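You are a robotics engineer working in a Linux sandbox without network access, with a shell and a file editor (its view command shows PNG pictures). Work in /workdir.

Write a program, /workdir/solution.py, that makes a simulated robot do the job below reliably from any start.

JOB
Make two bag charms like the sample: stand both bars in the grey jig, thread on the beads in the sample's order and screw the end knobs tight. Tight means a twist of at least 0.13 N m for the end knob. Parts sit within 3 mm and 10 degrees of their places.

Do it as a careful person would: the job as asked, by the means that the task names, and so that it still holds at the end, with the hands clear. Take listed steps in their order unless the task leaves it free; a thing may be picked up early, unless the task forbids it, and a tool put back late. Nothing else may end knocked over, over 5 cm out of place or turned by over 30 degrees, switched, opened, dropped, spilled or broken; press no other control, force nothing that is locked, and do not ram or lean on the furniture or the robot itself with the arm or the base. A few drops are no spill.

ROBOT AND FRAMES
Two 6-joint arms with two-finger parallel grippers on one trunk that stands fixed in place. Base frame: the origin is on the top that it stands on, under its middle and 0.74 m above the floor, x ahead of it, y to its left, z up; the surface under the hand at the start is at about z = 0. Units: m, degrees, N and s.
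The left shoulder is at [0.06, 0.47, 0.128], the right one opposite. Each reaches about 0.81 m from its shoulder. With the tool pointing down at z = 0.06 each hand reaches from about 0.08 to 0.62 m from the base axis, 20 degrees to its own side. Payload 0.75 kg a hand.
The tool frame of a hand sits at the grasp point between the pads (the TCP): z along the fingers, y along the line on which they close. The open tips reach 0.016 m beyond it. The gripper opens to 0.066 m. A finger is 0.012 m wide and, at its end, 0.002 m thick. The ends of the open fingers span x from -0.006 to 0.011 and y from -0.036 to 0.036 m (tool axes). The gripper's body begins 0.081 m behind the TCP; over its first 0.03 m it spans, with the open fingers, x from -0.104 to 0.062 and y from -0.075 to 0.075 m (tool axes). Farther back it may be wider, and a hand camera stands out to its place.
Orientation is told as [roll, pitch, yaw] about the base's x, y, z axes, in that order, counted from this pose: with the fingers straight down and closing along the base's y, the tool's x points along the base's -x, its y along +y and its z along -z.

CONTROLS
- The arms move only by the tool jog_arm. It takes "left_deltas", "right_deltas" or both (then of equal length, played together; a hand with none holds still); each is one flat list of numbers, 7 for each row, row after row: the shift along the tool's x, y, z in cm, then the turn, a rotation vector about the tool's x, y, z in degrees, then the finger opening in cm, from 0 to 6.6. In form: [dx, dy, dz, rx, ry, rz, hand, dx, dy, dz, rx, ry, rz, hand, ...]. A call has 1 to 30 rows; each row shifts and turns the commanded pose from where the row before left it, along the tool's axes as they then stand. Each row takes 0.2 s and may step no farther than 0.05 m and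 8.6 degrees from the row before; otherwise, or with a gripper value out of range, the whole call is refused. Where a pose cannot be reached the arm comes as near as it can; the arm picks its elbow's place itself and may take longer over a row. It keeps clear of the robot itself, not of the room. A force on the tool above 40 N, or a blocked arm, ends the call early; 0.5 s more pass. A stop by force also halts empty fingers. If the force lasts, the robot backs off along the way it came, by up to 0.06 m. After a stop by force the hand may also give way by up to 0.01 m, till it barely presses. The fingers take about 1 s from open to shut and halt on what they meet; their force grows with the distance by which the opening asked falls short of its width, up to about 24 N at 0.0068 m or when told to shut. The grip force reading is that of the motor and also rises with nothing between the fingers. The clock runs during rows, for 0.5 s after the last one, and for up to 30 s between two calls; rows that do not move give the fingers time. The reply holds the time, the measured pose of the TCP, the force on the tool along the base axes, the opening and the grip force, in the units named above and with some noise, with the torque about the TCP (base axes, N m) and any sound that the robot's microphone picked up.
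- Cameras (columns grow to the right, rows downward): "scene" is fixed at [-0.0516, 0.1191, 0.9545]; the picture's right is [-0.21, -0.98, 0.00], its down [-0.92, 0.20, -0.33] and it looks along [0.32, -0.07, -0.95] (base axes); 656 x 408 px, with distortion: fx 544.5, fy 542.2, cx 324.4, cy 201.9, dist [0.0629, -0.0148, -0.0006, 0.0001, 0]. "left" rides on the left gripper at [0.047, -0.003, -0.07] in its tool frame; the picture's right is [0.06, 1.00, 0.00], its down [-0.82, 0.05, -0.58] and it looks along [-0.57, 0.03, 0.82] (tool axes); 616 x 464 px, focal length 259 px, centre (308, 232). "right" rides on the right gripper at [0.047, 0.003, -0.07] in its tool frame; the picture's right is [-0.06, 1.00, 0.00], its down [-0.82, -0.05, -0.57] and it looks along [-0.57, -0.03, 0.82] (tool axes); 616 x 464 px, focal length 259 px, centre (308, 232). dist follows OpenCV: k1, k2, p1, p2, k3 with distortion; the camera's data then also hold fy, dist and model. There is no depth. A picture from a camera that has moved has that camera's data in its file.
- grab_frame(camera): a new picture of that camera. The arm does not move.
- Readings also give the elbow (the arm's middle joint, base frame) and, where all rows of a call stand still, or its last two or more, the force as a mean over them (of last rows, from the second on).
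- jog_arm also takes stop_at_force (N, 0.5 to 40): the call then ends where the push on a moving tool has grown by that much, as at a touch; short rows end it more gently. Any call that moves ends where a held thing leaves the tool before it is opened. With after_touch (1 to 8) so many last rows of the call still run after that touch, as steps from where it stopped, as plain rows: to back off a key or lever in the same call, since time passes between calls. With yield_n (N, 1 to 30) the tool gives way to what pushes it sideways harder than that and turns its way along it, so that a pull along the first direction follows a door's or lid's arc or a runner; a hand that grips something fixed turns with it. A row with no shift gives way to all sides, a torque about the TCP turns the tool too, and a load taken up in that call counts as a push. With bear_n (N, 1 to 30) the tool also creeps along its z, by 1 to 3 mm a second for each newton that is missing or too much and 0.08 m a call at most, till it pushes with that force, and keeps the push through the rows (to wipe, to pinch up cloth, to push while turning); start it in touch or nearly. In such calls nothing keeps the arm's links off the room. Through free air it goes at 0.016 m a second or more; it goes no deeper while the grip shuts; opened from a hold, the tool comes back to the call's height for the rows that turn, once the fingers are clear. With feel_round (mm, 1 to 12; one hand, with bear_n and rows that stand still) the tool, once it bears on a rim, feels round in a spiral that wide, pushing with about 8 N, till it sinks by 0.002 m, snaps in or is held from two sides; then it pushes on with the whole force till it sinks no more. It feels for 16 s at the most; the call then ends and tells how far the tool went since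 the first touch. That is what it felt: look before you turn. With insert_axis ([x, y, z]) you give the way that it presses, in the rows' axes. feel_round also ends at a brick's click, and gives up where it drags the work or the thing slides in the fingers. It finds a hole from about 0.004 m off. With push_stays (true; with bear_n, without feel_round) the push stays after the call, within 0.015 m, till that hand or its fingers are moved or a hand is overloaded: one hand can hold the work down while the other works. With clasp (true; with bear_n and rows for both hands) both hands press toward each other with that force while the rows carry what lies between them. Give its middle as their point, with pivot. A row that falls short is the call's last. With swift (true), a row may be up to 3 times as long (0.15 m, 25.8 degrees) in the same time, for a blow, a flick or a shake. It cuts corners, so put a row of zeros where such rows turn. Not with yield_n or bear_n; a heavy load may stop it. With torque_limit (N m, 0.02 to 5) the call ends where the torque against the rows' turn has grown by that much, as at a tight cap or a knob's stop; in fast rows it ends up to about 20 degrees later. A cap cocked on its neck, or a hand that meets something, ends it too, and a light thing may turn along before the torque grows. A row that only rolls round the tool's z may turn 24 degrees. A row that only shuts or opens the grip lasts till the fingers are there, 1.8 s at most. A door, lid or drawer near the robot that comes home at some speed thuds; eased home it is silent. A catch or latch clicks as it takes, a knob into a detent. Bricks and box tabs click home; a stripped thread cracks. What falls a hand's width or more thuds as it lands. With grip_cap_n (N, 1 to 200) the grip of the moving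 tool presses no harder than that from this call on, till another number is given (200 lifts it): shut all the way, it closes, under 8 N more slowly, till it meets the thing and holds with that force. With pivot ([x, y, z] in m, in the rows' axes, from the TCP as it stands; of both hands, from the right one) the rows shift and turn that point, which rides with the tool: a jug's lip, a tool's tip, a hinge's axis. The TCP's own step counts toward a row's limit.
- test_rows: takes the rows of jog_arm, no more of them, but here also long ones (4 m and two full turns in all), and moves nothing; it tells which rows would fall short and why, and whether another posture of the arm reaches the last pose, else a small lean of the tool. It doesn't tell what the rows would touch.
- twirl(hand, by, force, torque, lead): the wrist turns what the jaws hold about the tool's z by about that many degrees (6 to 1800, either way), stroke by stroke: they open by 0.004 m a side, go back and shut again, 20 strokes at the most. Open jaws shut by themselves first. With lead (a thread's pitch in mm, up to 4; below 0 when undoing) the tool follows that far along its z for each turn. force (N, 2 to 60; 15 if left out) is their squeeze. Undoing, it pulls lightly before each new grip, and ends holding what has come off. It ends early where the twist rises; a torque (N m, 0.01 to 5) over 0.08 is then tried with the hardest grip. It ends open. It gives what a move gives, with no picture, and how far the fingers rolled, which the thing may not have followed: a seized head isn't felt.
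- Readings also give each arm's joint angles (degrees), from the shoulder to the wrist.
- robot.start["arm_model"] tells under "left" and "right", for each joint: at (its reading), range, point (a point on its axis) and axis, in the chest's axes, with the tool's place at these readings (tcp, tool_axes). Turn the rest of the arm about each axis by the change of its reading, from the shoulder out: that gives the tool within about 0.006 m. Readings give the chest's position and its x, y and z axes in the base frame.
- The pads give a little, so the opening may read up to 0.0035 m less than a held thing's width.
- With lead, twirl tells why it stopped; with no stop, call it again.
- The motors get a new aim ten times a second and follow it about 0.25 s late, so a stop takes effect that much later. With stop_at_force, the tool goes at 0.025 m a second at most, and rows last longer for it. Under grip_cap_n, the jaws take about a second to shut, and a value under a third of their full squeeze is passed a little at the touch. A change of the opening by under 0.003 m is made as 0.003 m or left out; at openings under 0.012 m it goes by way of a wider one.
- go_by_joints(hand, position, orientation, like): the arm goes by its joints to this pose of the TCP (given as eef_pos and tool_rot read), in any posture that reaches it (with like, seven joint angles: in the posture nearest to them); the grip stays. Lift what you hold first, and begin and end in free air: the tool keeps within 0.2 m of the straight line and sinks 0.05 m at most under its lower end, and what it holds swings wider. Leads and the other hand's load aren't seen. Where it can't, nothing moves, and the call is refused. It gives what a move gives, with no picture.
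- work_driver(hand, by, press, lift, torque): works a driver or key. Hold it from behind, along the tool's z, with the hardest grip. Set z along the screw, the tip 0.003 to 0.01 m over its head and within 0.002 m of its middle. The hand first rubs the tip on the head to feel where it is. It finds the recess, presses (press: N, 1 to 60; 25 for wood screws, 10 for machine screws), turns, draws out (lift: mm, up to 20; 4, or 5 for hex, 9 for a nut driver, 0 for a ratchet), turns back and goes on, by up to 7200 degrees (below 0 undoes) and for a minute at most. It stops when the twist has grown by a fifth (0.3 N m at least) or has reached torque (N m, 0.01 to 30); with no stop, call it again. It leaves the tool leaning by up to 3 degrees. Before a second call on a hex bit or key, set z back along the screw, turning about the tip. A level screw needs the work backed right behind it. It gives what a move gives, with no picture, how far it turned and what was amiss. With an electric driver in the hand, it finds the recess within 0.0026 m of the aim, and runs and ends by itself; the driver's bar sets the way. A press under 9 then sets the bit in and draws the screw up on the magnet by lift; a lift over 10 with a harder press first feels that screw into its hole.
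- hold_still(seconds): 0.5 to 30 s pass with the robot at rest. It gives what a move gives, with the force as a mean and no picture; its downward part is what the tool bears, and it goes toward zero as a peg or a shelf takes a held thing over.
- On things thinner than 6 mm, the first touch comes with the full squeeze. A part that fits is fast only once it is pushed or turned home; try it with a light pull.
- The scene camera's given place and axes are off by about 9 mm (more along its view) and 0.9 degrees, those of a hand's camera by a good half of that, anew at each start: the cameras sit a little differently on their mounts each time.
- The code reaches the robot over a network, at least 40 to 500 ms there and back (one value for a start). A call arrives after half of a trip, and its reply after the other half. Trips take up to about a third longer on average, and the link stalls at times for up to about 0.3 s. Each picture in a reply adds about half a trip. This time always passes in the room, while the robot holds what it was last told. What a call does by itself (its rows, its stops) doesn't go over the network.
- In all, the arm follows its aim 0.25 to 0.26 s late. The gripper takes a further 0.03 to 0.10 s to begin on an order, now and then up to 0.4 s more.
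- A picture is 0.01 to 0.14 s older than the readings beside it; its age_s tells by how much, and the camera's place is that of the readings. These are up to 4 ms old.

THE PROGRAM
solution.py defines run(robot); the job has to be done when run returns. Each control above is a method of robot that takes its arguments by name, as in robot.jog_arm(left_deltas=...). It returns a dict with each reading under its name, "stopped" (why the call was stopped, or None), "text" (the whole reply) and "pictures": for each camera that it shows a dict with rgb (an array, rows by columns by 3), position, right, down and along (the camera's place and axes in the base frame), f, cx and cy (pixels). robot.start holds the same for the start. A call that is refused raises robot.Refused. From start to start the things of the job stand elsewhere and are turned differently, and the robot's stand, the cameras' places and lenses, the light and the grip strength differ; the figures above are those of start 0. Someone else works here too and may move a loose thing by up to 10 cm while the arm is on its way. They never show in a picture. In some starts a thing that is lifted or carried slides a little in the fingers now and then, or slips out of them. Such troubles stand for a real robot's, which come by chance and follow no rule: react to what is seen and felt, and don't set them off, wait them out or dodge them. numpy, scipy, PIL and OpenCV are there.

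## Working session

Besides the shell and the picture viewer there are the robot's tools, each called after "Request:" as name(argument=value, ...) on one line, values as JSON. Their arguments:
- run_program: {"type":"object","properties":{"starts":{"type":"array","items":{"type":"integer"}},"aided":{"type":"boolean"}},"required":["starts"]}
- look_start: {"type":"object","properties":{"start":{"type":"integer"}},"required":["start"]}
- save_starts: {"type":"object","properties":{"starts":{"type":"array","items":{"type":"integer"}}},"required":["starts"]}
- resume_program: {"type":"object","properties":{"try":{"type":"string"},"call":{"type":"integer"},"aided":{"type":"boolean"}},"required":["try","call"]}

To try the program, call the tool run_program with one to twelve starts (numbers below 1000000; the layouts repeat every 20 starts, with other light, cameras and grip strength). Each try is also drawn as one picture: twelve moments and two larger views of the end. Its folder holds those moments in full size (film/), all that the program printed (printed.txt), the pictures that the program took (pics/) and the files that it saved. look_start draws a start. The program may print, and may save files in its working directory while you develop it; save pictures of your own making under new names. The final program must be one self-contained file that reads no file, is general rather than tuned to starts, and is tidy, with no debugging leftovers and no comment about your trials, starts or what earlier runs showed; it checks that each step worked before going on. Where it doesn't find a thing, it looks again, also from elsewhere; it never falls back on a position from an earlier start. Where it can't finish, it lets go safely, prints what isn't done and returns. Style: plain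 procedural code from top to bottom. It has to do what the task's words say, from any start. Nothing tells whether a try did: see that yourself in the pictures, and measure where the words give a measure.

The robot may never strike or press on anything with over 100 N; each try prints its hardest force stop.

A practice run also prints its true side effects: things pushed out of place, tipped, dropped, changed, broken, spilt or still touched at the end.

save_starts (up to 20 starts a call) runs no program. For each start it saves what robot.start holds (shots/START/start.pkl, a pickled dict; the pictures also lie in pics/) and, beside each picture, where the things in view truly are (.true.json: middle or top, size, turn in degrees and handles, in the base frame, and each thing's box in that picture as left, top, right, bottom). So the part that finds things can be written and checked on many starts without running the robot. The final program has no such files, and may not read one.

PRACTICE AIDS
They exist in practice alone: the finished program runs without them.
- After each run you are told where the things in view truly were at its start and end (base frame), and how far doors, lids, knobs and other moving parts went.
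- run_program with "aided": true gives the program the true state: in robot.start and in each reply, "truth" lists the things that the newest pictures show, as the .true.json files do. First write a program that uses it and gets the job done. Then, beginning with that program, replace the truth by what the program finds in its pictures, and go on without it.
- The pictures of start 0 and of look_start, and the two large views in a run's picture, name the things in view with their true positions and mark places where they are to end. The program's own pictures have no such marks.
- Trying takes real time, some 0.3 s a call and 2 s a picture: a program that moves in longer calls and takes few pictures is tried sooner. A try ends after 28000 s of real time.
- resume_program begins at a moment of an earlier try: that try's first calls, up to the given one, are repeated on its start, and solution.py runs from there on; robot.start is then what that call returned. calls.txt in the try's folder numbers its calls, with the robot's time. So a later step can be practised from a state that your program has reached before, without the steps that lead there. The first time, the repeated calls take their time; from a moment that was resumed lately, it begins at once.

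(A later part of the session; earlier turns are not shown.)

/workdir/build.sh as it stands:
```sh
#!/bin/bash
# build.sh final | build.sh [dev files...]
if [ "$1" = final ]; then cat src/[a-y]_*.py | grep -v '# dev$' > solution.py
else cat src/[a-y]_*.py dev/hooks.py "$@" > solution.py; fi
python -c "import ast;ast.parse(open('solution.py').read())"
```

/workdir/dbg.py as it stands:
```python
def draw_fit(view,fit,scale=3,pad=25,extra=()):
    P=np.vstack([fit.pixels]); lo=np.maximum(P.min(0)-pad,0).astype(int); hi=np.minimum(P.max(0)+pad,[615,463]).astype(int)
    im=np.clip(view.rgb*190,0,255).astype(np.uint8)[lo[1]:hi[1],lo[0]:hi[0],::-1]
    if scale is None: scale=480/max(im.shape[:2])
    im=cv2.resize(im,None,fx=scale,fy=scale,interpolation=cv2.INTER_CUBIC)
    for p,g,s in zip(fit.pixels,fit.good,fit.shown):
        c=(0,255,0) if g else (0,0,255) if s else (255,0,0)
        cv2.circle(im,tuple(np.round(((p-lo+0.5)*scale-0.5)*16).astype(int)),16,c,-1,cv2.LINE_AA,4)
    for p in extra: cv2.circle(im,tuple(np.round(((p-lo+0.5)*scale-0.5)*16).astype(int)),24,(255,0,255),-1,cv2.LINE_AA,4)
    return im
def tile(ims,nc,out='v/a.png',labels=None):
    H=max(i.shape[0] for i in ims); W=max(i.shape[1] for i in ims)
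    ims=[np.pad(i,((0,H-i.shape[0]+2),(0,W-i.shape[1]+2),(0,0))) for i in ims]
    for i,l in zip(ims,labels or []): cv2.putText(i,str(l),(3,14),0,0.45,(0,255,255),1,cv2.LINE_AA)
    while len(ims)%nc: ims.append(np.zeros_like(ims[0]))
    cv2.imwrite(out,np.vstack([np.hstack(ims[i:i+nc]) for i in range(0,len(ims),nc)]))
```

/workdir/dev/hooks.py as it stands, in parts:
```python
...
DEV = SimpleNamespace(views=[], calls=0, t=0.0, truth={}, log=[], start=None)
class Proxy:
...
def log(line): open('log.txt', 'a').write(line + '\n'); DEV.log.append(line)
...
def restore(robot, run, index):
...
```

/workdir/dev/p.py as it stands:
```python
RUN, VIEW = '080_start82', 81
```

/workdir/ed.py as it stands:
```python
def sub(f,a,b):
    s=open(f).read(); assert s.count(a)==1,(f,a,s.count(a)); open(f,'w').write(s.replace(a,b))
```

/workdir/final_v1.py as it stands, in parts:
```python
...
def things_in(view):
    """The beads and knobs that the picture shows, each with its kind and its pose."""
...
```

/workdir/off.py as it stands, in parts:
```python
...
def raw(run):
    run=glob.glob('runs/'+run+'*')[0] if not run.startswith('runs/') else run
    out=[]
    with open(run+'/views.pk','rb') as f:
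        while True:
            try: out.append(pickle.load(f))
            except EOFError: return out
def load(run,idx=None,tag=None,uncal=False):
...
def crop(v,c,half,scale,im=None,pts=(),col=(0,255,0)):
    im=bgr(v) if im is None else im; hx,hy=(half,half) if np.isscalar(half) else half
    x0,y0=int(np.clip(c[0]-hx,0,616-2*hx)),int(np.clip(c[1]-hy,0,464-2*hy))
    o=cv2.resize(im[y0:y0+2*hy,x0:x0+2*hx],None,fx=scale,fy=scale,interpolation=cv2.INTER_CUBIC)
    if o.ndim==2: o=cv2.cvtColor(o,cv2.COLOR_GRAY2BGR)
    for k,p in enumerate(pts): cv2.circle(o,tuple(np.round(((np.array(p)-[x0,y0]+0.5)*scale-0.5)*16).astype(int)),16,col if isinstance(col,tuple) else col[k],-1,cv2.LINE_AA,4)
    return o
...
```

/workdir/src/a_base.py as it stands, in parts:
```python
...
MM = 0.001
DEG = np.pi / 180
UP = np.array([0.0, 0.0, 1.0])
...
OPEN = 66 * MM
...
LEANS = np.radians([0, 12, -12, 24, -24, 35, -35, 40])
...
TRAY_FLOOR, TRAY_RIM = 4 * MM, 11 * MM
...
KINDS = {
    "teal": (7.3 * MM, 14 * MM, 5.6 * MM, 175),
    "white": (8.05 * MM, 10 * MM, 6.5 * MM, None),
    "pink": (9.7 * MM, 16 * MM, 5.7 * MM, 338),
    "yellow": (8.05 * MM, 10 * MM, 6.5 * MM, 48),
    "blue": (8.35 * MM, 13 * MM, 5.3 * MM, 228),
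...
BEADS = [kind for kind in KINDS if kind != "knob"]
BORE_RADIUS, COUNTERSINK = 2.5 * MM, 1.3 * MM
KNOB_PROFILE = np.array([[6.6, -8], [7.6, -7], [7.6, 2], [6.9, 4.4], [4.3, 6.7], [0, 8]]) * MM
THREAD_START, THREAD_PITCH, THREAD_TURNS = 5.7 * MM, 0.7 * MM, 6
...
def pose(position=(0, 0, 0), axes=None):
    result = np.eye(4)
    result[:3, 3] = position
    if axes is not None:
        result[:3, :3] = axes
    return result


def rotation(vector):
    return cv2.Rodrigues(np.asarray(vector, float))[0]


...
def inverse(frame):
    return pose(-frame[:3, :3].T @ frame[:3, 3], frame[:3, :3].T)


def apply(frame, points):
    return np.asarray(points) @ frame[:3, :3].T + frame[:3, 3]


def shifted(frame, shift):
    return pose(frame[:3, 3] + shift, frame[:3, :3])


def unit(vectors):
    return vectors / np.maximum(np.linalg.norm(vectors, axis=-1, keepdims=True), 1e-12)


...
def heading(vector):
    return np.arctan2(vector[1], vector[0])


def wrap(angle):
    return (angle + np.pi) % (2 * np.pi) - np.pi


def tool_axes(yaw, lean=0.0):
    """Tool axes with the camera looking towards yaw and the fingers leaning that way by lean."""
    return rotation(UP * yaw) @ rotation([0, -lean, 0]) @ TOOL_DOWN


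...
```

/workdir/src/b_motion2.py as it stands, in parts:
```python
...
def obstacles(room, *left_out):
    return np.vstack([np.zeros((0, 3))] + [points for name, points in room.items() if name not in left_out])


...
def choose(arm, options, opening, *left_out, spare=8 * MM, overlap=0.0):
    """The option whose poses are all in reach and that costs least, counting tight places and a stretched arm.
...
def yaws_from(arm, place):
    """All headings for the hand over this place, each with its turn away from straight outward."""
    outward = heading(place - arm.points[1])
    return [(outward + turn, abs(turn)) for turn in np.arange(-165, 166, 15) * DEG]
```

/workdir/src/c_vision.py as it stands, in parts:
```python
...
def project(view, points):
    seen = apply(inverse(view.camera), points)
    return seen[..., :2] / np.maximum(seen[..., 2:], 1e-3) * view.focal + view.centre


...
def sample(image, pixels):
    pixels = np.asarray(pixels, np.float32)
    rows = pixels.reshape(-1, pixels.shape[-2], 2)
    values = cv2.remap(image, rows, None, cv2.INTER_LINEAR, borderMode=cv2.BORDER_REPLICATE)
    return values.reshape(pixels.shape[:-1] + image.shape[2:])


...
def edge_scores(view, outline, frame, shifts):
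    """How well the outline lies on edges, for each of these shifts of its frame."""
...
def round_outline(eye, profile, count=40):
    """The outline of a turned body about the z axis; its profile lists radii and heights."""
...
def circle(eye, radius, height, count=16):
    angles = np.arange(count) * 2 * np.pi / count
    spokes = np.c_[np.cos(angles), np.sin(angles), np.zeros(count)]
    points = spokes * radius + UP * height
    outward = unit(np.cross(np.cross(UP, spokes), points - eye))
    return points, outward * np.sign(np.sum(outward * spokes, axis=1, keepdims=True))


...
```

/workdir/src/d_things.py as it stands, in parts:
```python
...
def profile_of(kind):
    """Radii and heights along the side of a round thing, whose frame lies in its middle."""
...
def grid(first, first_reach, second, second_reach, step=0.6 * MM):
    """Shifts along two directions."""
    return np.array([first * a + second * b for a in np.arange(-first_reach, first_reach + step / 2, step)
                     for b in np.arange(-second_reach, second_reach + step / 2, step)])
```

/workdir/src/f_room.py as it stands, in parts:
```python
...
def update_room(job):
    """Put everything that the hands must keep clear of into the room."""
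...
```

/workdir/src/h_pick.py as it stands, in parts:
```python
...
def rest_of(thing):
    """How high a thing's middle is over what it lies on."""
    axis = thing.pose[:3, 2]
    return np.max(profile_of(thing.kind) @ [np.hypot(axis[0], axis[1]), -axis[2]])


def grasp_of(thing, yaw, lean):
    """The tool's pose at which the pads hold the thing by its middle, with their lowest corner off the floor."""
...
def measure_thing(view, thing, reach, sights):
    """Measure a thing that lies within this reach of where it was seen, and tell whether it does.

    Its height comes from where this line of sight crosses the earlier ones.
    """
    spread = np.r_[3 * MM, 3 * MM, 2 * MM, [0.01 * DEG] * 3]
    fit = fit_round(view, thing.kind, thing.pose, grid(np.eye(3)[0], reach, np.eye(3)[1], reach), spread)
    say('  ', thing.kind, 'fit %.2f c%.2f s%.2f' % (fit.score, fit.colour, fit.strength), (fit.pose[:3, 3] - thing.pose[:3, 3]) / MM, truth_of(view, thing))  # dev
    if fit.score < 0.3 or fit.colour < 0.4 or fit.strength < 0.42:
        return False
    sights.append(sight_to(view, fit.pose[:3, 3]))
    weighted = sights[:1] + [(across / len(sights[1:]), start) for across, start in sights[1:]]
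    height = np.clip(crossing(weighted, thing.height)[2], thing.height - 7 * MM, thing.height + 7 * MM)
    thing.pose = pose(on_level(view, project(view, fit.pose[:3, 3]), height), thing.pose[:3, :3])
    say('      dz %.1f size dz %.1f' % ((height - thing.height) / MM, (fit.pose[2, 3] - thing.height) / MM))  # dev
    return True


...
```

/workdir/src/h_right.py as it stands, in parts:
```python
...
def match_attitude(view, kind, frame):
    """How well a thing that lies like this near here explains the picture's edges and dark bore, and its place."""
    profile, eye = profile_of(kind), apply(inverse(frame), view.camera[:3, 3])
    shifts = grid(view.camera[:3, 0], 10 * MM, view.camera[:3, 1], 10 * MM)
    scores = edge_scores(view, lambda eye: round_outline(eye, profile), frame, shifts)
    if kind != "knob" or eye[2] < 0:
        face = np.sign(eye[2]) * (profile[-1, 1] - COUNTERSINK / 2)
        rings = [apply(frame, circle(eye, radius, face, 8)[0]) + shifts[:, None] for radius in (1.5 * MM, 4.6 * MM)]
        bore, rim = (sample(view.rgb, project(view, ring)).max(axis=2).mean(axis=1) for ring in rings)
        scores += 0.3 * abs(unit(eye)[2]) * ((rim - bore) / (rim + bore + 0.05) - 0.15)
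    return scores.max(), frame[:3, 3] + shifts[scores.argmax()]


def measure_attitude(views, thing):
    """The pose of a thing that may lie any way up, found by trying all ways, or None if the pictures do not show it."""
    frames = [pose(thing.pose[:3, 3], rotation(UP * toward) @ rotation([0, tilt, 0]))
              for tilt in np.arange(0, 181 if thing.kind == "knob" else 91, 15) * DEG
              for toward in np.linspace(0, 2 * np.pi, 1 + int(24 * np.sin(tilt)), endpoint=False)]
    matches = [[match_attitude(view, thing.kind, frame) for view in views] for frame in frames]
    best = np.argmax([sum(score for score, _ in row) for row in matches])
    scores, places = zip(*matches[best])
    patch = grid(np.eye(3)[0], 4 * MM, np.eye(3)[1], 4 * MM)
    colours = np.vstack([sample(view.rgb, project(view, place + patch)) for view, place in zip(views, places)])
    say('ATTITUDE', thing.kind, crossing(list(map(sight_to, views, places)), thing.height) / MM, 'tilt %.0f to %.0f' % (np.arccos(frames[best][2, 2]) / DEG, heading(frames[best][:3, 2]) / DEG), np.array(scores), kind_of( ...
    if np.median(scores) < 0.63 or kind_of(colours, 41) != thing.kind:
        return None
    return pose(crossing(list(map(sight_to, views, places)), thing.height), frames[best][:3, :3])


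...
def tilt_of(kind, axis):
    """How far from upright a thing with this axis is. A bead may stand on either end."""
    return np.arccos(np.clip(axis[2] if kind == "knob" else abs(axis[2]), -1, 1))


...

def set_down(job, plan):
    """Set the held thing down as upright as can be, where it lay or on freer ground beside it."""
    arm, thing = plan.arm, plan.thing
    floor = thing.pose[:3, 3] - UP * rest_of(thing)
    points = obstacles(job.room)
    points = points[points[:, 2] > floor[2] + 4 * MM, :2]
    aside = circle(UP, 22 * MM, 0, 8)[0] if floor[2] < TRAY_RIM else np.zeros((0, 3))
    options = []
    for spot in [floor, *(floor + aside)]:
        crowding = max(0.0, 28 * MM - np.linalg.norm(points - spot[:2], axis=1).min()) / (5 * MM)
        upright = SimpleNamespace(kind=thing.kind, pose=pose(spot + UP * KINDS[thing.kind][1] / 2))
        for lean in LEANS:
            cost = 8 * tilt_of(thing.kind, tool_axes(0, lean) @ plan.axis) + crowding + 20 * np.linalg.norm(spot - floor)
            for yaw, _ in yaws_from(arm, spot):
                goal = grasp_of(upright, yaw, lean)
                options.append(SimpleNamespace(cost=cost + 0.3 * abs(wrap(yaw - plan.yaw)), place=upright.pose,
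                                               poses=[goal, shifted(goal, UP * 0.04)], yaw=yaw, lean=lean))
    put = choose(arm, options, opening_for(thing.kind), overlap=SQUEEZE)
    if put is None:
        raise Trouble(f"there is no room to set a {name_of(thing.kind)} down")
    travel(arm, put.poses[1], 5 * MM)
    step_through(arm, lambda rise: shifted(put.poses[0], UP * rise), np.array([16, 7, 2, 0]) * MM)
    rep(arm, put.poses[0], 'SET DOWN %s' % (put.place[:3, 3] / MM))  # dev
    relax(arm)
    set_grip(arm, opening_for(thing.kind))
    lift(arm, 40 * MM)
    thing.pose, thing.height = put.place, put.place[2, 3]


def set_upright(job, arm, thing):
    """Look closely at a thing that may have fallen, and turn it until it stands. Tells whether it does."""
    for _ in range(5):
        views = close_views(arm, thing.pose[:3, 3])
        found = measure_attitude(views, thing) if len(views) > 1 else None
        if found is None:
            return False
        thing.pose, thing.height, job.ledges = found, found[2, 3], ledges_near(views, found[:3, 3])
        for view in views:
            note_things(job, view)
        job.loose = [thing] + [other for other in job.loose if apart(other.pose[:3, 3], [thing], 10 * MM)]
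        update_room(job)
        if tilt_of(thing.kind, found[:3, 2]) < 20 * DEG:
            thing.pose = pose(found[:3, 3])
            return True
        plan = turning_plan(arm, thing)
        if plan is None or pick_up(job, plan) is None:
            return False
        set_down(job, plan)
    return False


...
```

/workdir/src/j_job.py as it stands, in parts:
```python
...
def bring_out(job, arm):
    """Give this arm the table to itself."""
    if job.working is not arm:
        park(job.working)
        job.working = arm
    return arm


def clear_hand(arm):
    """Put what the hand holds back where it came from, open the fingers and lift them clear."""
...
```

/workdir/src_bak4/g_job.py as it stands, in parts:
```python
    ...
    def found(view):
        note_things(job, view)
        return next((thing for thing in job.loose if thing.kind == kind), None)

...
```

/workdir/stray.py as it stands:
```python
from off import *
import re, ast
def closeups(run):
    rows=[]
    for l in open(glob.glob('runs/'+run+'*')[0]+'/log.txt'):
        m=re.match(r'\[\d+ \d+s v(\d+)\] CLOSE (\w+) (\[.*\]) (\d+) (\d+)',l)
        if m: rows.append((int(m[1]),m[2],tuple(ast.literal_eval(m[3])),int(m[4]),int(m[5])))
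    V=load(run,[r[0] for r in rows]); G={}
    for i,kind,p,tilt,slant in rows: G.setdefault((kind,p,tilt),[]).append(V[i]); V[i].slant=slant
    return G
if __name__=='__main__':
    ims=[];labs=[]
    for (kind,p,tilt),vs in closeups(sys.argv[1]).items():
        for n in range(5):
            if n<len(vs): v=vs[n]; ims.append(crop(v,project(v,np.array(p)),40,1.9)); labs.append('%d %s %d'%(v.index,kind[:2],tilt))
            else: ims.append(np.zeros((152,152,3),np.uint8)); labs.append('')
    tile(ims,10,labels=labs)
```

```bash
cd /workdir; sed -n '/^\[861 /,/^\[890 /p' runs/082_start82/log.txt | grep -v "^.*dz " | cut -c1-170 | head -24; cat > f6.py <<'E'
from off import *
V=load('082',list(range(279,293))+list(range(333,337)))
ims=[];labs=[]
for k,v in V.items():
    t=min([t for t in v.truth if 'knob' in t['name']],key=lambda t:t['centre'][2])
    p=np.array(t['centre'])+[0.0045,0.002,0]
    ax=rotation(UP*20*DEG)@[0.014,0,0]
    ims.append(crop(v,project(v,p),34,3.5,pts=[project(v,p+ax)])); labs.append('%d t%d y%d %s'%(k,t['tilt'],t['yaw'],v.tag[-8:]))
tile(ims,6,labels=labs)
E
python f6.py
```

```text
[861 2114s v283] ATTITUDE knob [ 276.69 -138.      7.45] tilt 90 to 14 [0.82 0.75 0.71 0.8  0.89] knob true [272, -140, 8] tilt 90
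[861 2114s v283]   chose cost 7.78 room 12 {'yaw': 194, 'lean': 0}
[863 2128s v284]    knob fit 0.53 c1.00 s0.74 [-0.37  0.24 -0.45] true [272, -140, 8] tilt 90
[865 2130s v285]    knob fit 0.82 c1.00 s0.77 [-0.48  0.16 -1.59] true [272, -140, 8] tilt 90
[865 2130s v285]  grasp miss out/side/up [-1.51 -0.97 17.56] rot [ 0.5  0.1 -0.1] Fz 4.8 w 26.9
[868 2132s v286]    knob fit 0.93 c1.00 s0.80 [-0.25  0.11 -0.37] true [272, -140, 8] tilt 90
[868 2132s v286]  grasp miss out/side/up [ 0.82 -0.06 -0.27] rot [ 0.1 -0.3 -0.1] Fz 4.0 w 26.9
[871 2135s v287]   held SLID 0.75 c0.96 s0.85 w 13.7 [-0.74  0.   10.01] [0.43 0.01 4.62] fit [ 0.99 -0.02  3.68 -0.68] true-tool [-5. -3. -9.] tilt 90
[871 2135s v287]   chose cost 7.75 room 16 {'yaw': 207, 'lean': -35}
[876 2143s v287] SET DOWN [ 276.27 -137.34    7.18] miss out/side/up [-0.75  0.18  0.07] rot [-0.1  0.1  0.1] Fz 4.7 w 13.7
[890 2178s v292] ATTITUDE knob [ 279.93 -136.95    7.73] tilt 90 to 29 [0.68 0.77 0.75 0.8  0.89] knob true [275, -140, 8] tilt 90
```

View /workdir/v/a.png

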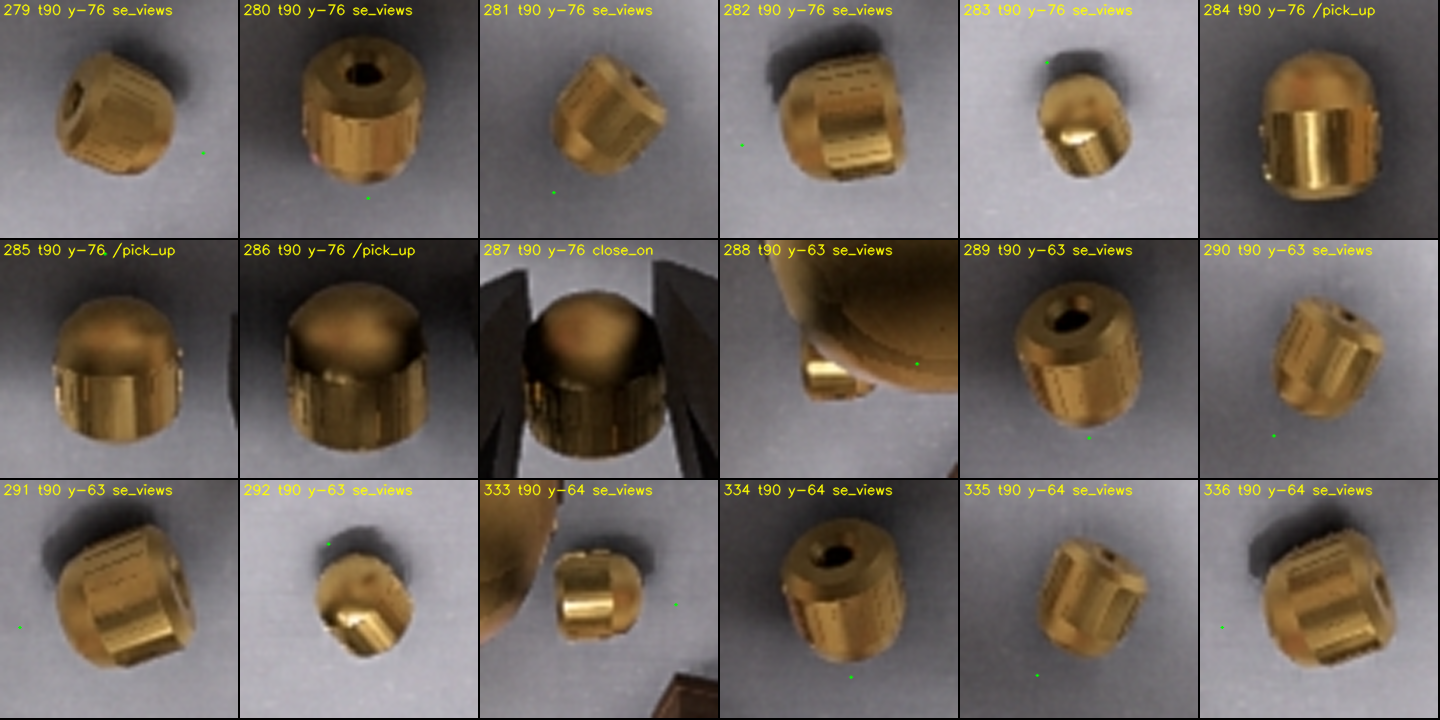

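```bash
cd /workdir; cat > f7.py <<'E'
from stray import *
import multiprocessing as mp
D=[]
for run in ('082','081'):
    L=open(glob.glob('runs/'+run+'*')[0]+'/log.txt').read()
    rows=re.findall(r'v(\d+)\] ATTITUDE knob \[(.*?)\] tilt (\d+) to (-?\d+) \[(.*?)\].*tilt (\d+)',L)
    rows=[r for n,r in enumerate(rows) if r[2]!='90' or n%4==0]
    V=load(run,[i for r in rows for i in range(int(r[0])-len(r[4].split())+1,int(r[0])+1)])
    for r in rows: D.append(([V[i] for i in range(int(r[0])-len(r[4].split())+1,int(r[0])+1)],np.array(r[1].split(),float)*MM,int(r[5])))
def parts(view, kind, frame):
    profile, eye = profile_of(kind), apply(inverse(frame), view.camera[:3, 3])
    shifts = grid(view.camera[:3, 0], 4 * MM, view.camera[:3, 1], 4 * MM,0.4*MM)
    s = edge_scores(view, lambda eye: round_outline(eye, profile), frame, shifts); out=[]
    for r0,r1,w,o in ((1.5,4.6,.3,.15),(0.9,4.0,.3,.15),(0.9,4.0,.6,.15),(0.9,4.0,1,.15)):
        sc=s.copy()
        if eye[2] < 0:
            face = np.sign(eye[2]) * (profile[-1, 1] - COUNTERSINK / 2)
            rings = [apply(frame, circle(eye, radius, face, 8)[0]) + shifts[:, None] for radius in (r0 * MM, r1 * MM)]
            bore, rim = (sample(view.rgb, project(view, ring)).max(axis=2).mean(axis=1) for ring in rings)
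            sc += w * abs(unit(eye)[2]) * ((rim - bore) / (rim + bore + 0.05) - o)
        out.append(sc.max())
    return out
def work(i):
    vs,p,true=D[i]; A=[(t,rotation(UP * toward) @ rotation([0, t*DEG, 0])) for t in range(0,181,15) for toward in np.linspace(0, 2 * np.pi, 1 + int(24 * np.sin(t*DEG)), endpoint=False)]
    S=np.array([[parts(v,'knob',pose(p,a)) for v in vs] for t,a in A]).mean(axis=1); T=np.array([t for t,a in A])
    return '%3d n%d '%(true,len(vs))+' | '.join('best %3d up %+.3f t15 %+.3f'%(T[S[:,k].argmax()],S[0,k]-S[T>20,k].max(),S[T==15,k].max()-S[T>20,k].max()) for k in range(4))
with mp.Pool(2) as P:
    for l in P.imap(work,range(len(D))): print(l)
E
time python f7.py
```

```text
 45 n5 best  45 up -0.031 t15 -0.021 | best  45 up -0.031 t15 -0.021 | best  45 up -0.031 t15 -0.021 | best  45 up -0.031 t15 -0.021
  0 n5 best   0 up +0.054 t15 +0.041 | best   0 up +0.054 t15 +0.041 | best   0 up +0.054 t15 +0.041 | best   0 up +0.054 t15 +0.041
136 n3 best 135 up -0.128 t15 -0.104 | best 135 up -0.146 t15 -0.122 | best 135 up -0.211 t15 -0.188 | best 135 up -0.300 t15 -0.276
136 n3 best 135 up -0.140 t15 -0.109 | best 135 up -0.149 t15 -0.118 | best 150 up -0.209 t15 -0.178 | best 150 up -0.308 t15 -0.277
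 90 n4 best  90 up -0.045 t15 -0.027 | best  90 up -0.064 t15 -0.046 | best  90 up -0.106 t15 -0.087 | best  90 up -0.162 t15 -0.143
 90 n4 best  90 up -0.010 t15 -0.012 | best  90 up -0.021 t15 -0.023 | best  90 up -0.048 t15 -0.051 | best  90 up -0.085 t15 -0.088
 90 n4 best  90 up -0.028 t15 -0.031 | best  90 up -0.038 t15 -0.041 | best  90 up -0.062 t15 -0.065 | best  90 up -0.095 t15 -0.098
 90 n5 best  90 up -0.026 t15 -0.025 | best  90 up -0.031 t15 -0.030 | best  90 up -0.044 t15 -0.043 | best  90 up -0.061 t15 -0.061
 90 n5 best  90 up -0.018 t15 -0.011 | best  90 up -0.026 t15 -0.019 | best  90 up -0.047 t15 -0.040 | best  90 up -0.075 t15 -0.068
 90 n5 best  90 up -0.028 t15 -0.030 | best  90 up -0.035 t15 -0.036 | best  90 up -0.054 t15 -0.056 | best  90 up -0.081 t15 -0.083
 90 n4 best  90 up -0.024 t15 -0.025 | best  90 up -0.031 t15 -0.033 | best  90 up -0.054 t15 -0.055 | best  90 up -0.085 t15 -0.086
 90 n4 best  90 up -0.016 t15 -0.015 | best  90 up -0.027 t15 -0.026 | best  90 up -0.048 t15 -0.047 | best 105 up -0.079 t15 -0.078
  0 n5 best   0 up +0.043 t15 +0.033 | best   0 up +0.043 t15 +0.033 | best   0 up +0.043 t15 +0.033 | best   0 up +0.043 t15 +0.033
real	0m26.130s
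user	0m46.669s
sys	0m0.524s
```

```bash
cd /workdir; sed -n '/^\[226 /,/^\[234 /p;/^\[312 /,/^\[320 /p;/^\[509 /,/^\[524 /p' runs/082_start82/log.txt | grep -v "^.*dz " | cut -c1-150; python off.py 082 4 0.6 68-70 97-99 161-162
```

```text
[226 933s v67] ATTITUDE blue [290.58 155.36  10.02] tilt 0 to 0 [0.85 0.79 0.84 0.69 0.66] blue true [287, 153, 11] tilt 0
[226 933s v67]   chose cost 1.55 room 11 {'yaw': 6, 'lean': 12}
[228 944s v68]    blue fit 0.80 c1.00 s0.78 [ 0.52  0.05 -2.51] true [287, 153, 11] tilt 0
[230 945s v69]    blue fit 0.70 c0.71 s0.61 [ 0.55  0.51 -0.59] true [287, 153, 11] tilt 0
[230 945s v69]  grasp miss out/side/up [ 0.88 -0.51 16.78] rot [-0.2 -0.1  0. ] Fz 4.9 w 28.6
[233 948s v70]    blue fit 0.70 c0.38 s0.65 [-1.51 -0.32  1.49] true [287, 153, 11] tilt 0
[234 950s v70] NOT PICKED blue
[312 1095s v96] ATTITUDE teal [326.66 168.66  10.35] tilt 0 to 0 [0.81 0.82 0.88 0.72 0.74] teal true [324, 166, 11] tilt 180
[312 1095s v96]   chose cost 5.48 room -0 {'yaw': -48, 'lean': 0}
[314 1108s v97]    teal fit 0.59 c1.00 s0.84 [-0.33  0.13  1.67] true [324, 166, 11] tilt 180
[316 1110s v98]    teal fit 0.71 c1.00 s0.66 [ 0.86 -0.62 -1.79] true [324, 166, 11] tilt 180
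[316 1110s v98]  grasp miss out/side/up [ 0.28  0.94 16.75] rot [-0.  -0.2 -0.2] Fz 4.9 w 26.6
[320 1114s v99] NOT PICKED teal
[509 1427s v159] ATTITUDE blue [ 93.58 279.54   7.72] tilt 75 to 30 [0.87 0.94 0.77 0.81 0.68] blue true [91, 278, 8] tilt 83
[509 1427s v159]   chose cost 0.61 room 18 {'yaw': 30, 'lean': -35}
[511 1437s v160]    blue fit 0.75 c0.90 s0.82 [-0.7  -0.15 -0.16] true [91, 278, 8] tilt 83
[513 1439s v161]    blue fit 0.82 c1.00 s0.86 [ 0.13  0.05 -2.47] true [91, 278, 8] tilt 83
[513 1439s v161]  grasp miss out/side/up [ 0.31  0.63 17.15] rot [ 0.  -0.2  0. ] Fz 5.2 w 28.6
[516 1442s v162]    blue fit 0.80 c1.00 s0.85 [-0.18 -0.1  -3.17] true [91, 278, 8] tilt 83
[516 1442s v162]  grasp miss out/side/up [ 0.15  1.03 16.82] rot [-0.  -0.2 -0. ] Fz 4.4 w 28.6
[518 1443s v163]    blue fit 0.82 c1.00 s0.85 [-0.07  0.02 -2.77] true [91, 278, 8] tilt 83
[518 1443s v163]  grasp miss out/side/up [ 0.1   1.24 16.71] rot [-0.1 -0.3 -0. ] Fz 3.7 w 28.6
[520 1445s v164]    blue fit 0.85 c1.00 s0.85 [-0.08 -0.04 -2.72] true [91, 278, 8] tilt 83
[520 1445s v164]  grasp miss out/side/up [ 0.29  1.37 16.4 ] rot [-0.1 -0.3 -0. ] Fz 3.5 w 28.6
[522 1446s v165]    blue fit 0.80 c1.00 s0.84 [ 0.08 -0.09 -2.7 ] true [91, 278, 8] tilt 83
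[522 1446s v165]  grasp miss out/side/up [-0.44  1.61 15.56] rot [-0.3  0.   0. ] Fz 2.6 w 28.6
[524 1449s v165] NOT PICKED blue
```

View /workdir/v/a.png

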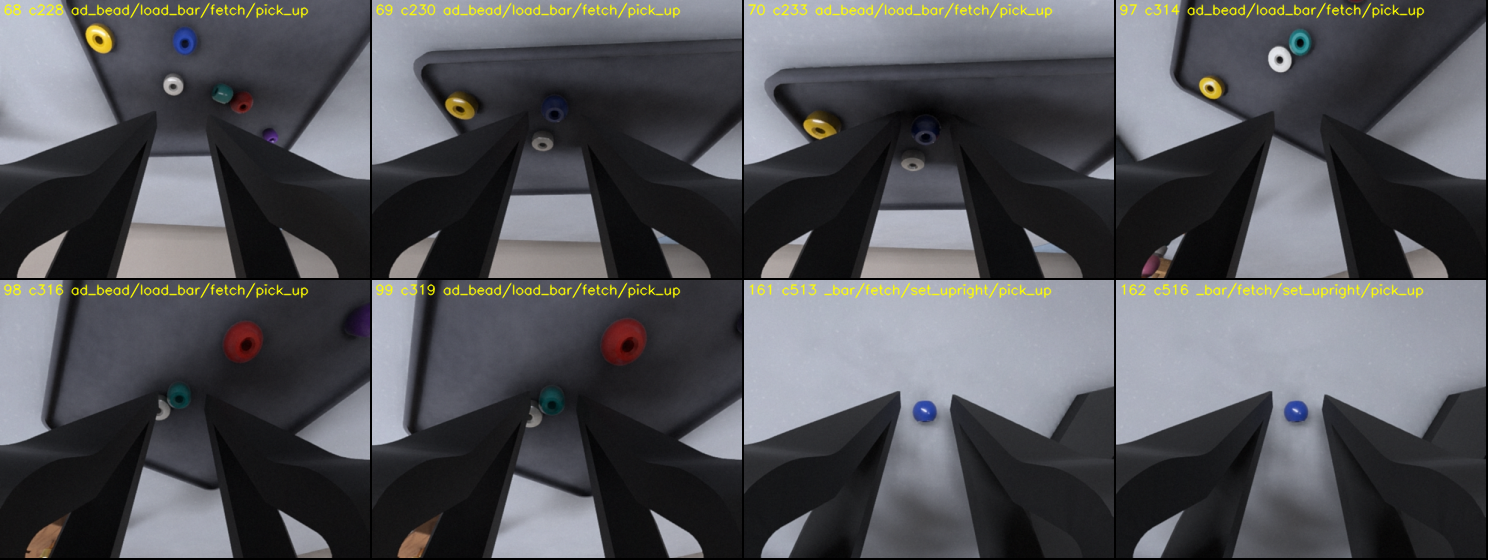

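```bash
cd /workdir; python - <<'E'
from ed import sub
sub('src/h_pick.py','fit.colour < 0.4 or','fit.colour < (0.2 if sights else 0.4) or')
sub('src/h_right.py','for radius in (1.5 * MM, 4.6 * MM)]','for radius in (1 * MM, 4.3 * MM)]')
sub('src/h_right.py','scores += 0.3 * abs','scores += 0.5 * abs')
sub('src/h_right.py','''    frames = [pose(thing.pose[:3, 3], rotation(UP * toward) @ rotation([0, tilt, 0]))
              for tilt in np.arange(0, 181 if thing.kind == "knob" else 91, 15) * DEG
''','''    frames = [pose(thing.pose[:3, 3], rotation(UP * toward) @ rotation([0, tilt, 0]))
              for tilt in np.radians([0, *range(30, 181 if thing.kind == "knob" else 91, 15)])
''')
s=open('src/h_right.py').read()
a=s[s.index('def set_down('):s.index("    put = choose(arm, options")]
sub('src/h_right.py',a,'''def set_down(job, plan):
    """Set the held thing down as upright as can be, where it lay or on freer ground beside it.

    If it will topple again, it is aimed at the shoulder, which is best for the next grip.
    """
    arm, thing = plan.arm, plan.thing
    floor = thing.pose[:3, 3] - UP * rest_of(thing)
    inward = heading(arm.points[1] - floor)
    points = obstacles(job.room)
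    points = points[points[:, 2] > floor[2] + 4 * MM, :2]
    aside = circle(UP, 22 * MM, 0, 8)[0] if floor[2] < TRAY_RIM else np.zeros((0, 3))
    options = []
    for spot in [floor, *(floor + aside)]:
        crowding = max(0.0, 28 * MM - np.linalg.norm(points - spot[:2], axis=1).min()) / (5 * MM)
        upright = SimpleNamespace(kind=thing.kind, pose=pose(spot + UP * KINDS[thing.kind][1] / 2))
        for lean in LEANS:
            for yaw, _ in yaws_from(arm, spot):
                goal, axis = grasp_of(upright, yaw, lean), tool_axes(yaw, lean) @ plan.axis
                tilt = tilt_of(thing.kind, axis)
                cost = 8 * tilt if tilt < TOPPLING else 8 + tilt + 2 * abs(wrap(heading(axis) - inward))
                cost += crowding + 20 * np.linalg.norm(spot - floor) + 0.3 * abs(wrap(yaw - plan.yaw))
                options.append(SimpleNamespace(cost=cost, place=upright.pose, poses=[goal, shifted(goal, UP * 0.04)]))
                options[-1].yaw, options[-1].lean = yaw, lean  # dev
''')
sub('src/a_base.py','BORE_RADIUS, COUNTERSINK = 2.5 * MM, 1.3 * MM\n','BORE_RADIUS, COUNTERSINK, TOPPLING = 2.5 * MM, 1.3 * MM, 37 * DEG\n')
sub('src/h_right.py','tilt_of(thing.kind, found[:3, 2]) < 20 * DEG','tilt_of(thing.kind, found[:3, 2]) < DEG')
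E
cat > f8.py <<'E'
from stray import *
import multiprocessing as mp, off
D=[]; rng=np.random.default_rng(2)
for run in ('079','080'):
    for (kind,p,tilt),vs in closeups(run).items():
        p=np.array(p); J=[t for t in vs[0].truth if 'jig' in t['name']]
        q = p + np.r_[vs[0].job.jig[:2,3] - J[0]['centre'][:2], 0] if J else p
        D.append((kind,q+rng.uniform(-4,4,3)*MM,tilt,vs))
        if len(D)%4==0: D.append(('white',q+np.array([rng.choice([-22,22]),rng.choice([-22,22]),0])*MM,'phantom',vs))
V=load('082',list(range(333,337))+list(range(378,383))+list(range(471,475)))
for idx,p in ((range(333,337),[286.08,-131.92,8.71]),(range(378,383),[276.72,-140.06,6.77]),(range(471,475),[273.86,-137.,7.89])): D.append(('knob',np.array(p)*MM,90,[V[i] for i in idx]))
def work(i):
    kind,g,tilt,vs=D[i]; f=measure_attitude(vs,SimpleNamespace(kind=kind,pose=pose(g),height=g[2]))
    return '%s %s>%s'%(kind,tilt,None if f is None else round(np.degrees(np.arccos(f[2,2]))))
with mp.Pool(2) as P: print('; '.join(P.map(work,range(len(D)),1)))
E
time python f8.py
cat > dev/e34.py <<'E'
def run(robot):
    robot = Proxy(robot)
    job = restore(robot, RUN, VIEW)
    for a in (job.left, job.right): a.lead = np.zeros(6); a.holding = None
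    job.loose = [SimpleNamespace(kind=kind, pose=pose(np.array(p) * MM), height=p[2] * MM) for kind, p in LOOSE]; job.astray = [LOOSE[0][0]] * 2; update_room(job)
    job.left.grip = job.right.grip = OPEN
    thing = job.loose[0]
    for _ in range(2):
        try:
            ok = set_upright(job, bring_out(job, getattr(job, ARM)), thing); print(ok, thing.pose[:3, 3] / MM)
            if ok: break
        except Trouble as t: print('FAILED', t); clear_hand(job.working)
    for l in DEV.log:
        if any(w in l for w in ('ATTITUDE', 'SET DOWN')) or ('chose' in l and 'yaw' in l): print(l[:150])
E
printf "RUN, VIEW = '080_start82', 81\nARM, LOOSE = 'right', [('knob', [325, -124, 8])]\n" > dev/p.py; ./build.sh dev/p.py dev/e34.py && echo ok
```

```text
teal 93>90; knob 0>0; white 0>0; pink 47>45; white phantom>None; yellow 0>0; blue 68>75; teal 180>0; white phantom>None; white 0>0; pink 0>0; yellow 82>75; white phantom>None; blue 0>0; knob 0>0; knob 136>135; white phantom>None; knob 45>45; teal 87>90; white 0>0; white phantom>None; pink 0>0; yellow 0>0; blue 0>0; white phantom>None; teal 87>None; white 0>0; pink 180>0; white phantom>None; yellow 82>90; blue 0>0; knob 90>90; knob 90>90; knob 90>90
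ok
real	1m16.180s
user	2m23.800s
sys	0m1.014s
```

Request:
resume_program(try="080_start82", call=350)

```text
start 82: the program ran to its end; ended at 763 s after 103 calls; force stops 0; side effects: none; picture: runs/083_start82/film.png
truly, at the start (base frame, m): beading jig middle [0.211, -0.025, 0.012], turned -49.0 degrees; charm bar middle [0.339, -0.173, 0.055], turned -84.0 degrees; teal bead middle [0.367, 0.215, 0.011], turned 102.0 degrees; white bead middle [0.385, 0.131, 0.009], turned 102.0 degrees; pink bead middle [0.277, 0.196, 0.012], turned 102.0 degrees; yellow bead middle [0.295, 0.112, 0.009], turned 102.0 degrees; blue bead middle [0.286, 0.154, 0.011], turned 102.0 degrees; charm bar middle [0.344, -0.222, 0.055], turned -84.0 degrees; teal bead middle [0.313, 0.248, 0.011], turned 102.0 degrees; white bead middle [0.331, 0.163, 0.009], turned 102.0 degrees; pink bead middle [0.34, 0.121, 0.012], turned 102.0 degrees; yellow bead middle [0.268, 0.238, 0.009], turned 102.0 degrees; blue bead middle [0.376, 0.173, 0.011], turned 102.0 degrees; end knob middle [0.264, -0.144, 0.008], turned -127.0 degrees; end knob middle [0.371, -0.3, 0.008], turned 155.0 degrees; sample charm middle [0.352, -0.071, 0.075], turned -90.0 degrees
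truly, at the end (base frame, m): beading jig middle [0.211, -0.025, 0.012], turned -49.0 degrees; charm bar middle [0.234, -0.052, 0.057], turned -51.0 degrees; teal bead middle [0.319, 0.187, 0.012], turned 147.0 degrees; white bead middle [0.312, 0.038, 0.005], turned 77.0 degrees; pink bead middle [0.292, 0.193, 0.012], turned 141.0 degrees; yellow bead middle [0.295, 0.092, 0.009], turned 107.0 degrees; blue bead middle [0.287, 0.149, 0.011], turned 100.0 degrees; charm bar middle [0.188, 0.002, 0.057], turned 131.0 degrees; teal bead middle [0.303, 0.166, 0.012], turned -178.0 degrees; white bead middle [0.319, 0.147, 0.009], turned 104.0 degrees; pink bead middle [0.207, 0.133, 0.008], turned 32.0 degrees; yellow bead middle [0.262, 0.183, 0.012], turned -2.0 degrees; blue bead middle [0.091, 0.278, 0.008], turned 127.0 degrees; end knob middle [0.274, -0.146, 0.008], turned -69.0 degrees; end knob middle [0.082, -0.161, 0.01], turned 159.0 degrees; bar holder middle [0.341, -0.198, 0.011], turned -84.0 degrees
False [ 324.75 -124.12    7.58]
True [ 279.31 -143.8     7.14]
[6 548s v2] ATTITUDE knob [ 325.09 -124.16    7.58] tilt 135 to -21 [0.93 0.87 0.86] knob 
[6 548s v2]   chose cost 26.32 room -3 {'yaw': 279, 'lean': -24}
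[18 579s v7] ATTITUDE knob [ 325.09 -124.34    7.74] tilt 135 to -21 [0.89 0.89 0.91] knob 
[18 579s v7]   chose cost 26.11 room -3 {'yaw': 279, 'lean': -24}
[29 601s v11]   chose cost 16.26 room 1 {'yaw': 190, 'lean': -12}
[35 620s v11] SET DOWN [ 302.38 -124.19    8.31] miss out/side/up [-0.01 -0.29  0.87] rot [0.1 0.1 0.5] Fz 3.6 w 16.5
[47 647s v15] ATTITUDE knob [ 301.03 -125.12    8.04] tilt 135 to -106 [0.95 0.76 0.82 0.78] knob 
[47 647s v15]   chose cost 16.19 room -1 {'yaw': -106, 'lean': -24}
[58 671s v19]   chose cost 11.57 room 10 {'yaw': -107, 'lean': -12}
[63 678s v19] SET DOWN [ 278.64 -125.03    7.84] miss out/side/up [-0.53  0.    1.12] rot [-0.1 -0.2  0.2] Fz 3.4 w 13.7
[74 700s v23] ATTITUDE knob [ 281.58 -121.59    7.2 ] tilt 90 to -115 [0.81 0.78 0.73 0.81] knob 
[74 700s v23]   chose cost 4.25 room 11 {'yaw': -115, 'lean': -24}
[85 724s v27]   chose cost 4.76 room 13 {'yaw': 11, 'lean': 40}
[90 736s v27] SET DOWN [ 281.17 -143.84    7.54] miss out/side/up [0.21 0.52 1.54] rot [-0.3 -0.2 -0.4] Fz 5.5 w 14.0
[103 762s v32] ATTITUDE knob [ 279.31 -143.8     7.14] tilt 0 to 0 [0.78 0.72 0.8  0.83 0.87] knob
```

```bash
cd /workdir; printf "RUN, VIEW = '079_start86', 71\nARM, LOOSE = 'left', [('blue', [250, -23, 7])]\n" > dev/p.py; ./build.sh dev/p.py dev/e34.py && echo ok
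```

```text
ok
```

Request:
resume_program(try="079_start86", call=323)

```text
start 86: the program ran to its end; ended at 596 s after 90 calls; force stops 0; side effects: none; picture: runs/084_start86/film.png
truly, at the start (base frame, m): beading jig middle [0.2, -0.014, 0.012], turned 117.0 degrees; charm bar middle [0.166, -0.137, 0.055], turned -99.0 degrees; teal bead middle [0.436, 0.14, 0.011], turned 76.0 degrees; white bead middle [0.416, 0.056, 0.009], turned 76.0 degrees; pink bead middle [0.346, 0.162, 0.012], turned 76.0 degrees; yellow bead middle [0.326, 0.078, 0.009], turned 76.0 degrees; blue bead middle [0.336, 0.12, 0.011], turned 76.0 degrees; charm bar middle [0.158, -0.186, 0.055], turned -99.0 degrees; teal bead middle [0.401, 0.192, 0.011], turned 76.0 degrees; white bead middle [0.381, 0.109, 0.009], turned 76.0 degrees; pink bead middle [0.371, 0.067, 0.012], turned 76.0 degrees; yellow bead middle [0.357, 0.203, 0.009], turned 76.0 degrees; blue bead middle [0.426, 0.098, 0.011], turned 76.0 degrees; end knob middle [0.39, -0.151, 0.008], turned 60.0 degrees; end knob middle [0.287, -0.186, 0.008], turned -125.0 degrees; sample charm middle [0.476, -0.06, 0.075], turned -52.0 degrees
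truly, at the end (base frame, m): 
True [283.89 -42.88   5.59]
[8 436s v2] ATTITUDE blue [250.68 -22.58   7.17] tilt 75 to -120 [0.79 0.77 0.76] blue 
[8 436s v2]   chose cost 18.36 room -3 {'yaw': 210, 'lean': 40}
[18 452s v6]   chose cost 11.86 room 6 {'yaw': 68, 'lean': -24}
[24 466s v6] SET DOWN [273.49 -22.99   6.75] miss out/side/up [ 0.29 -1.12  0.76] rot [ 0.1 -0.   0.4] Fz -4.6 w 15.5
[36 492s v10] ATTITUDE blue [272.53 -26.43   8.33] tilt 60 to -69 [0.84 0.85 0.83 0.84] blue 
[36 492s v10]   chose cost 16.15 room 8 {'yaw': 216, 'lean': 24}
[46 509s v14]   chose cost 11.59 room 11 {'yaw': 39, 'lean': -24}
[52 522s v14] SET DOWN [287.79 -42.6    5.6 ] miss out/side/up [ 0.5  -0.4  -0.33] rot [ 0.  -0.1 -0.3] Fz 4.1 w 15.0
[64 547s v18] ATTITUDE blue [286.6  -42.96   7.62] tilt 75 to 105 [0.84 1.04 0.81 0.98] blue 
[64 547s v18]   chose cost 6.55 room 6 {'yaw': 450, 'lean': -35}
[75 567s v22]   chose cost 2.98 room 11 {'yaw': -141, 'lean': 35}
[81 582s v22] SET DOWN [286.12 -44.26   6.72] miss out/side/up [0.   0.23 0.27] rot [0.  0.1 0.3] Fz 3.6 w 15.5
[90 596s v25] ATTITUDE blue [283.89 -42.88   5.59] tilt 0 to 0 [1.05 1.05 1.  ] blue
```

```bash
cd /workdir; cat > f9.py <<'E'
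from off import *
import multiprocessing as mp
O={}; exec(open('final_v1.py').read(),O)
runs=sorted(r for r in glob.glob('runs/07[0-3]*') if glob.glob(r+'/views.pk'))[-24:]
def work(run):
    R=raw(run); idx=[k for k,r in enumerate(R[:45]) if 'look_from_above' in r['tag'] or 'calibrate' in r['tag']]
    jig=[r['job']['jig'] for r in R if r.get('job') and 'jig' in r['job']][0]; del R
    out=[]; n=0
    for k,v in load(run,idx).items():
        a=O['things_in'](v); b=things_in(v,jig,[]); n+=len(a)
        for x in a:
            if not any(y.kind==x.kind and np.allclose(x.pose,y.pose,atol=1e-6) and abs(x.height-y.height)<1e-6 for y in b) and abs(x.pose[1,3])<0.44:
                out.append('v%d %s %s%s'%(k,x.kind,np.round(x.pose[:2,3]/MM),' onjig' if any(y.height>0.02 and np.linalg.norm(y.pose[:2,3]-x.pose[:2,3])<0.04 for y in b) else ''))
    return run,n,out
with mp.Pool(2) as P:
    for r in P.imap(work,runs): print(*r)
E
time python f9.py
```

```text
runs/070_start51 0 []
runs/071_start51 0 []
runs/072_start51 0 []
runs/073_start82 132 []
runs/073_start83 157 []
runs/073_start84 177 []
runs/073_start85 164 []
runs/073_start86 168 []
runs/073_start87 183 []
runs/073_start91 114 []
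runs/073_start98 141 []
real	0m15.074s
user	0m26.113s
sys	0m1.215s
```

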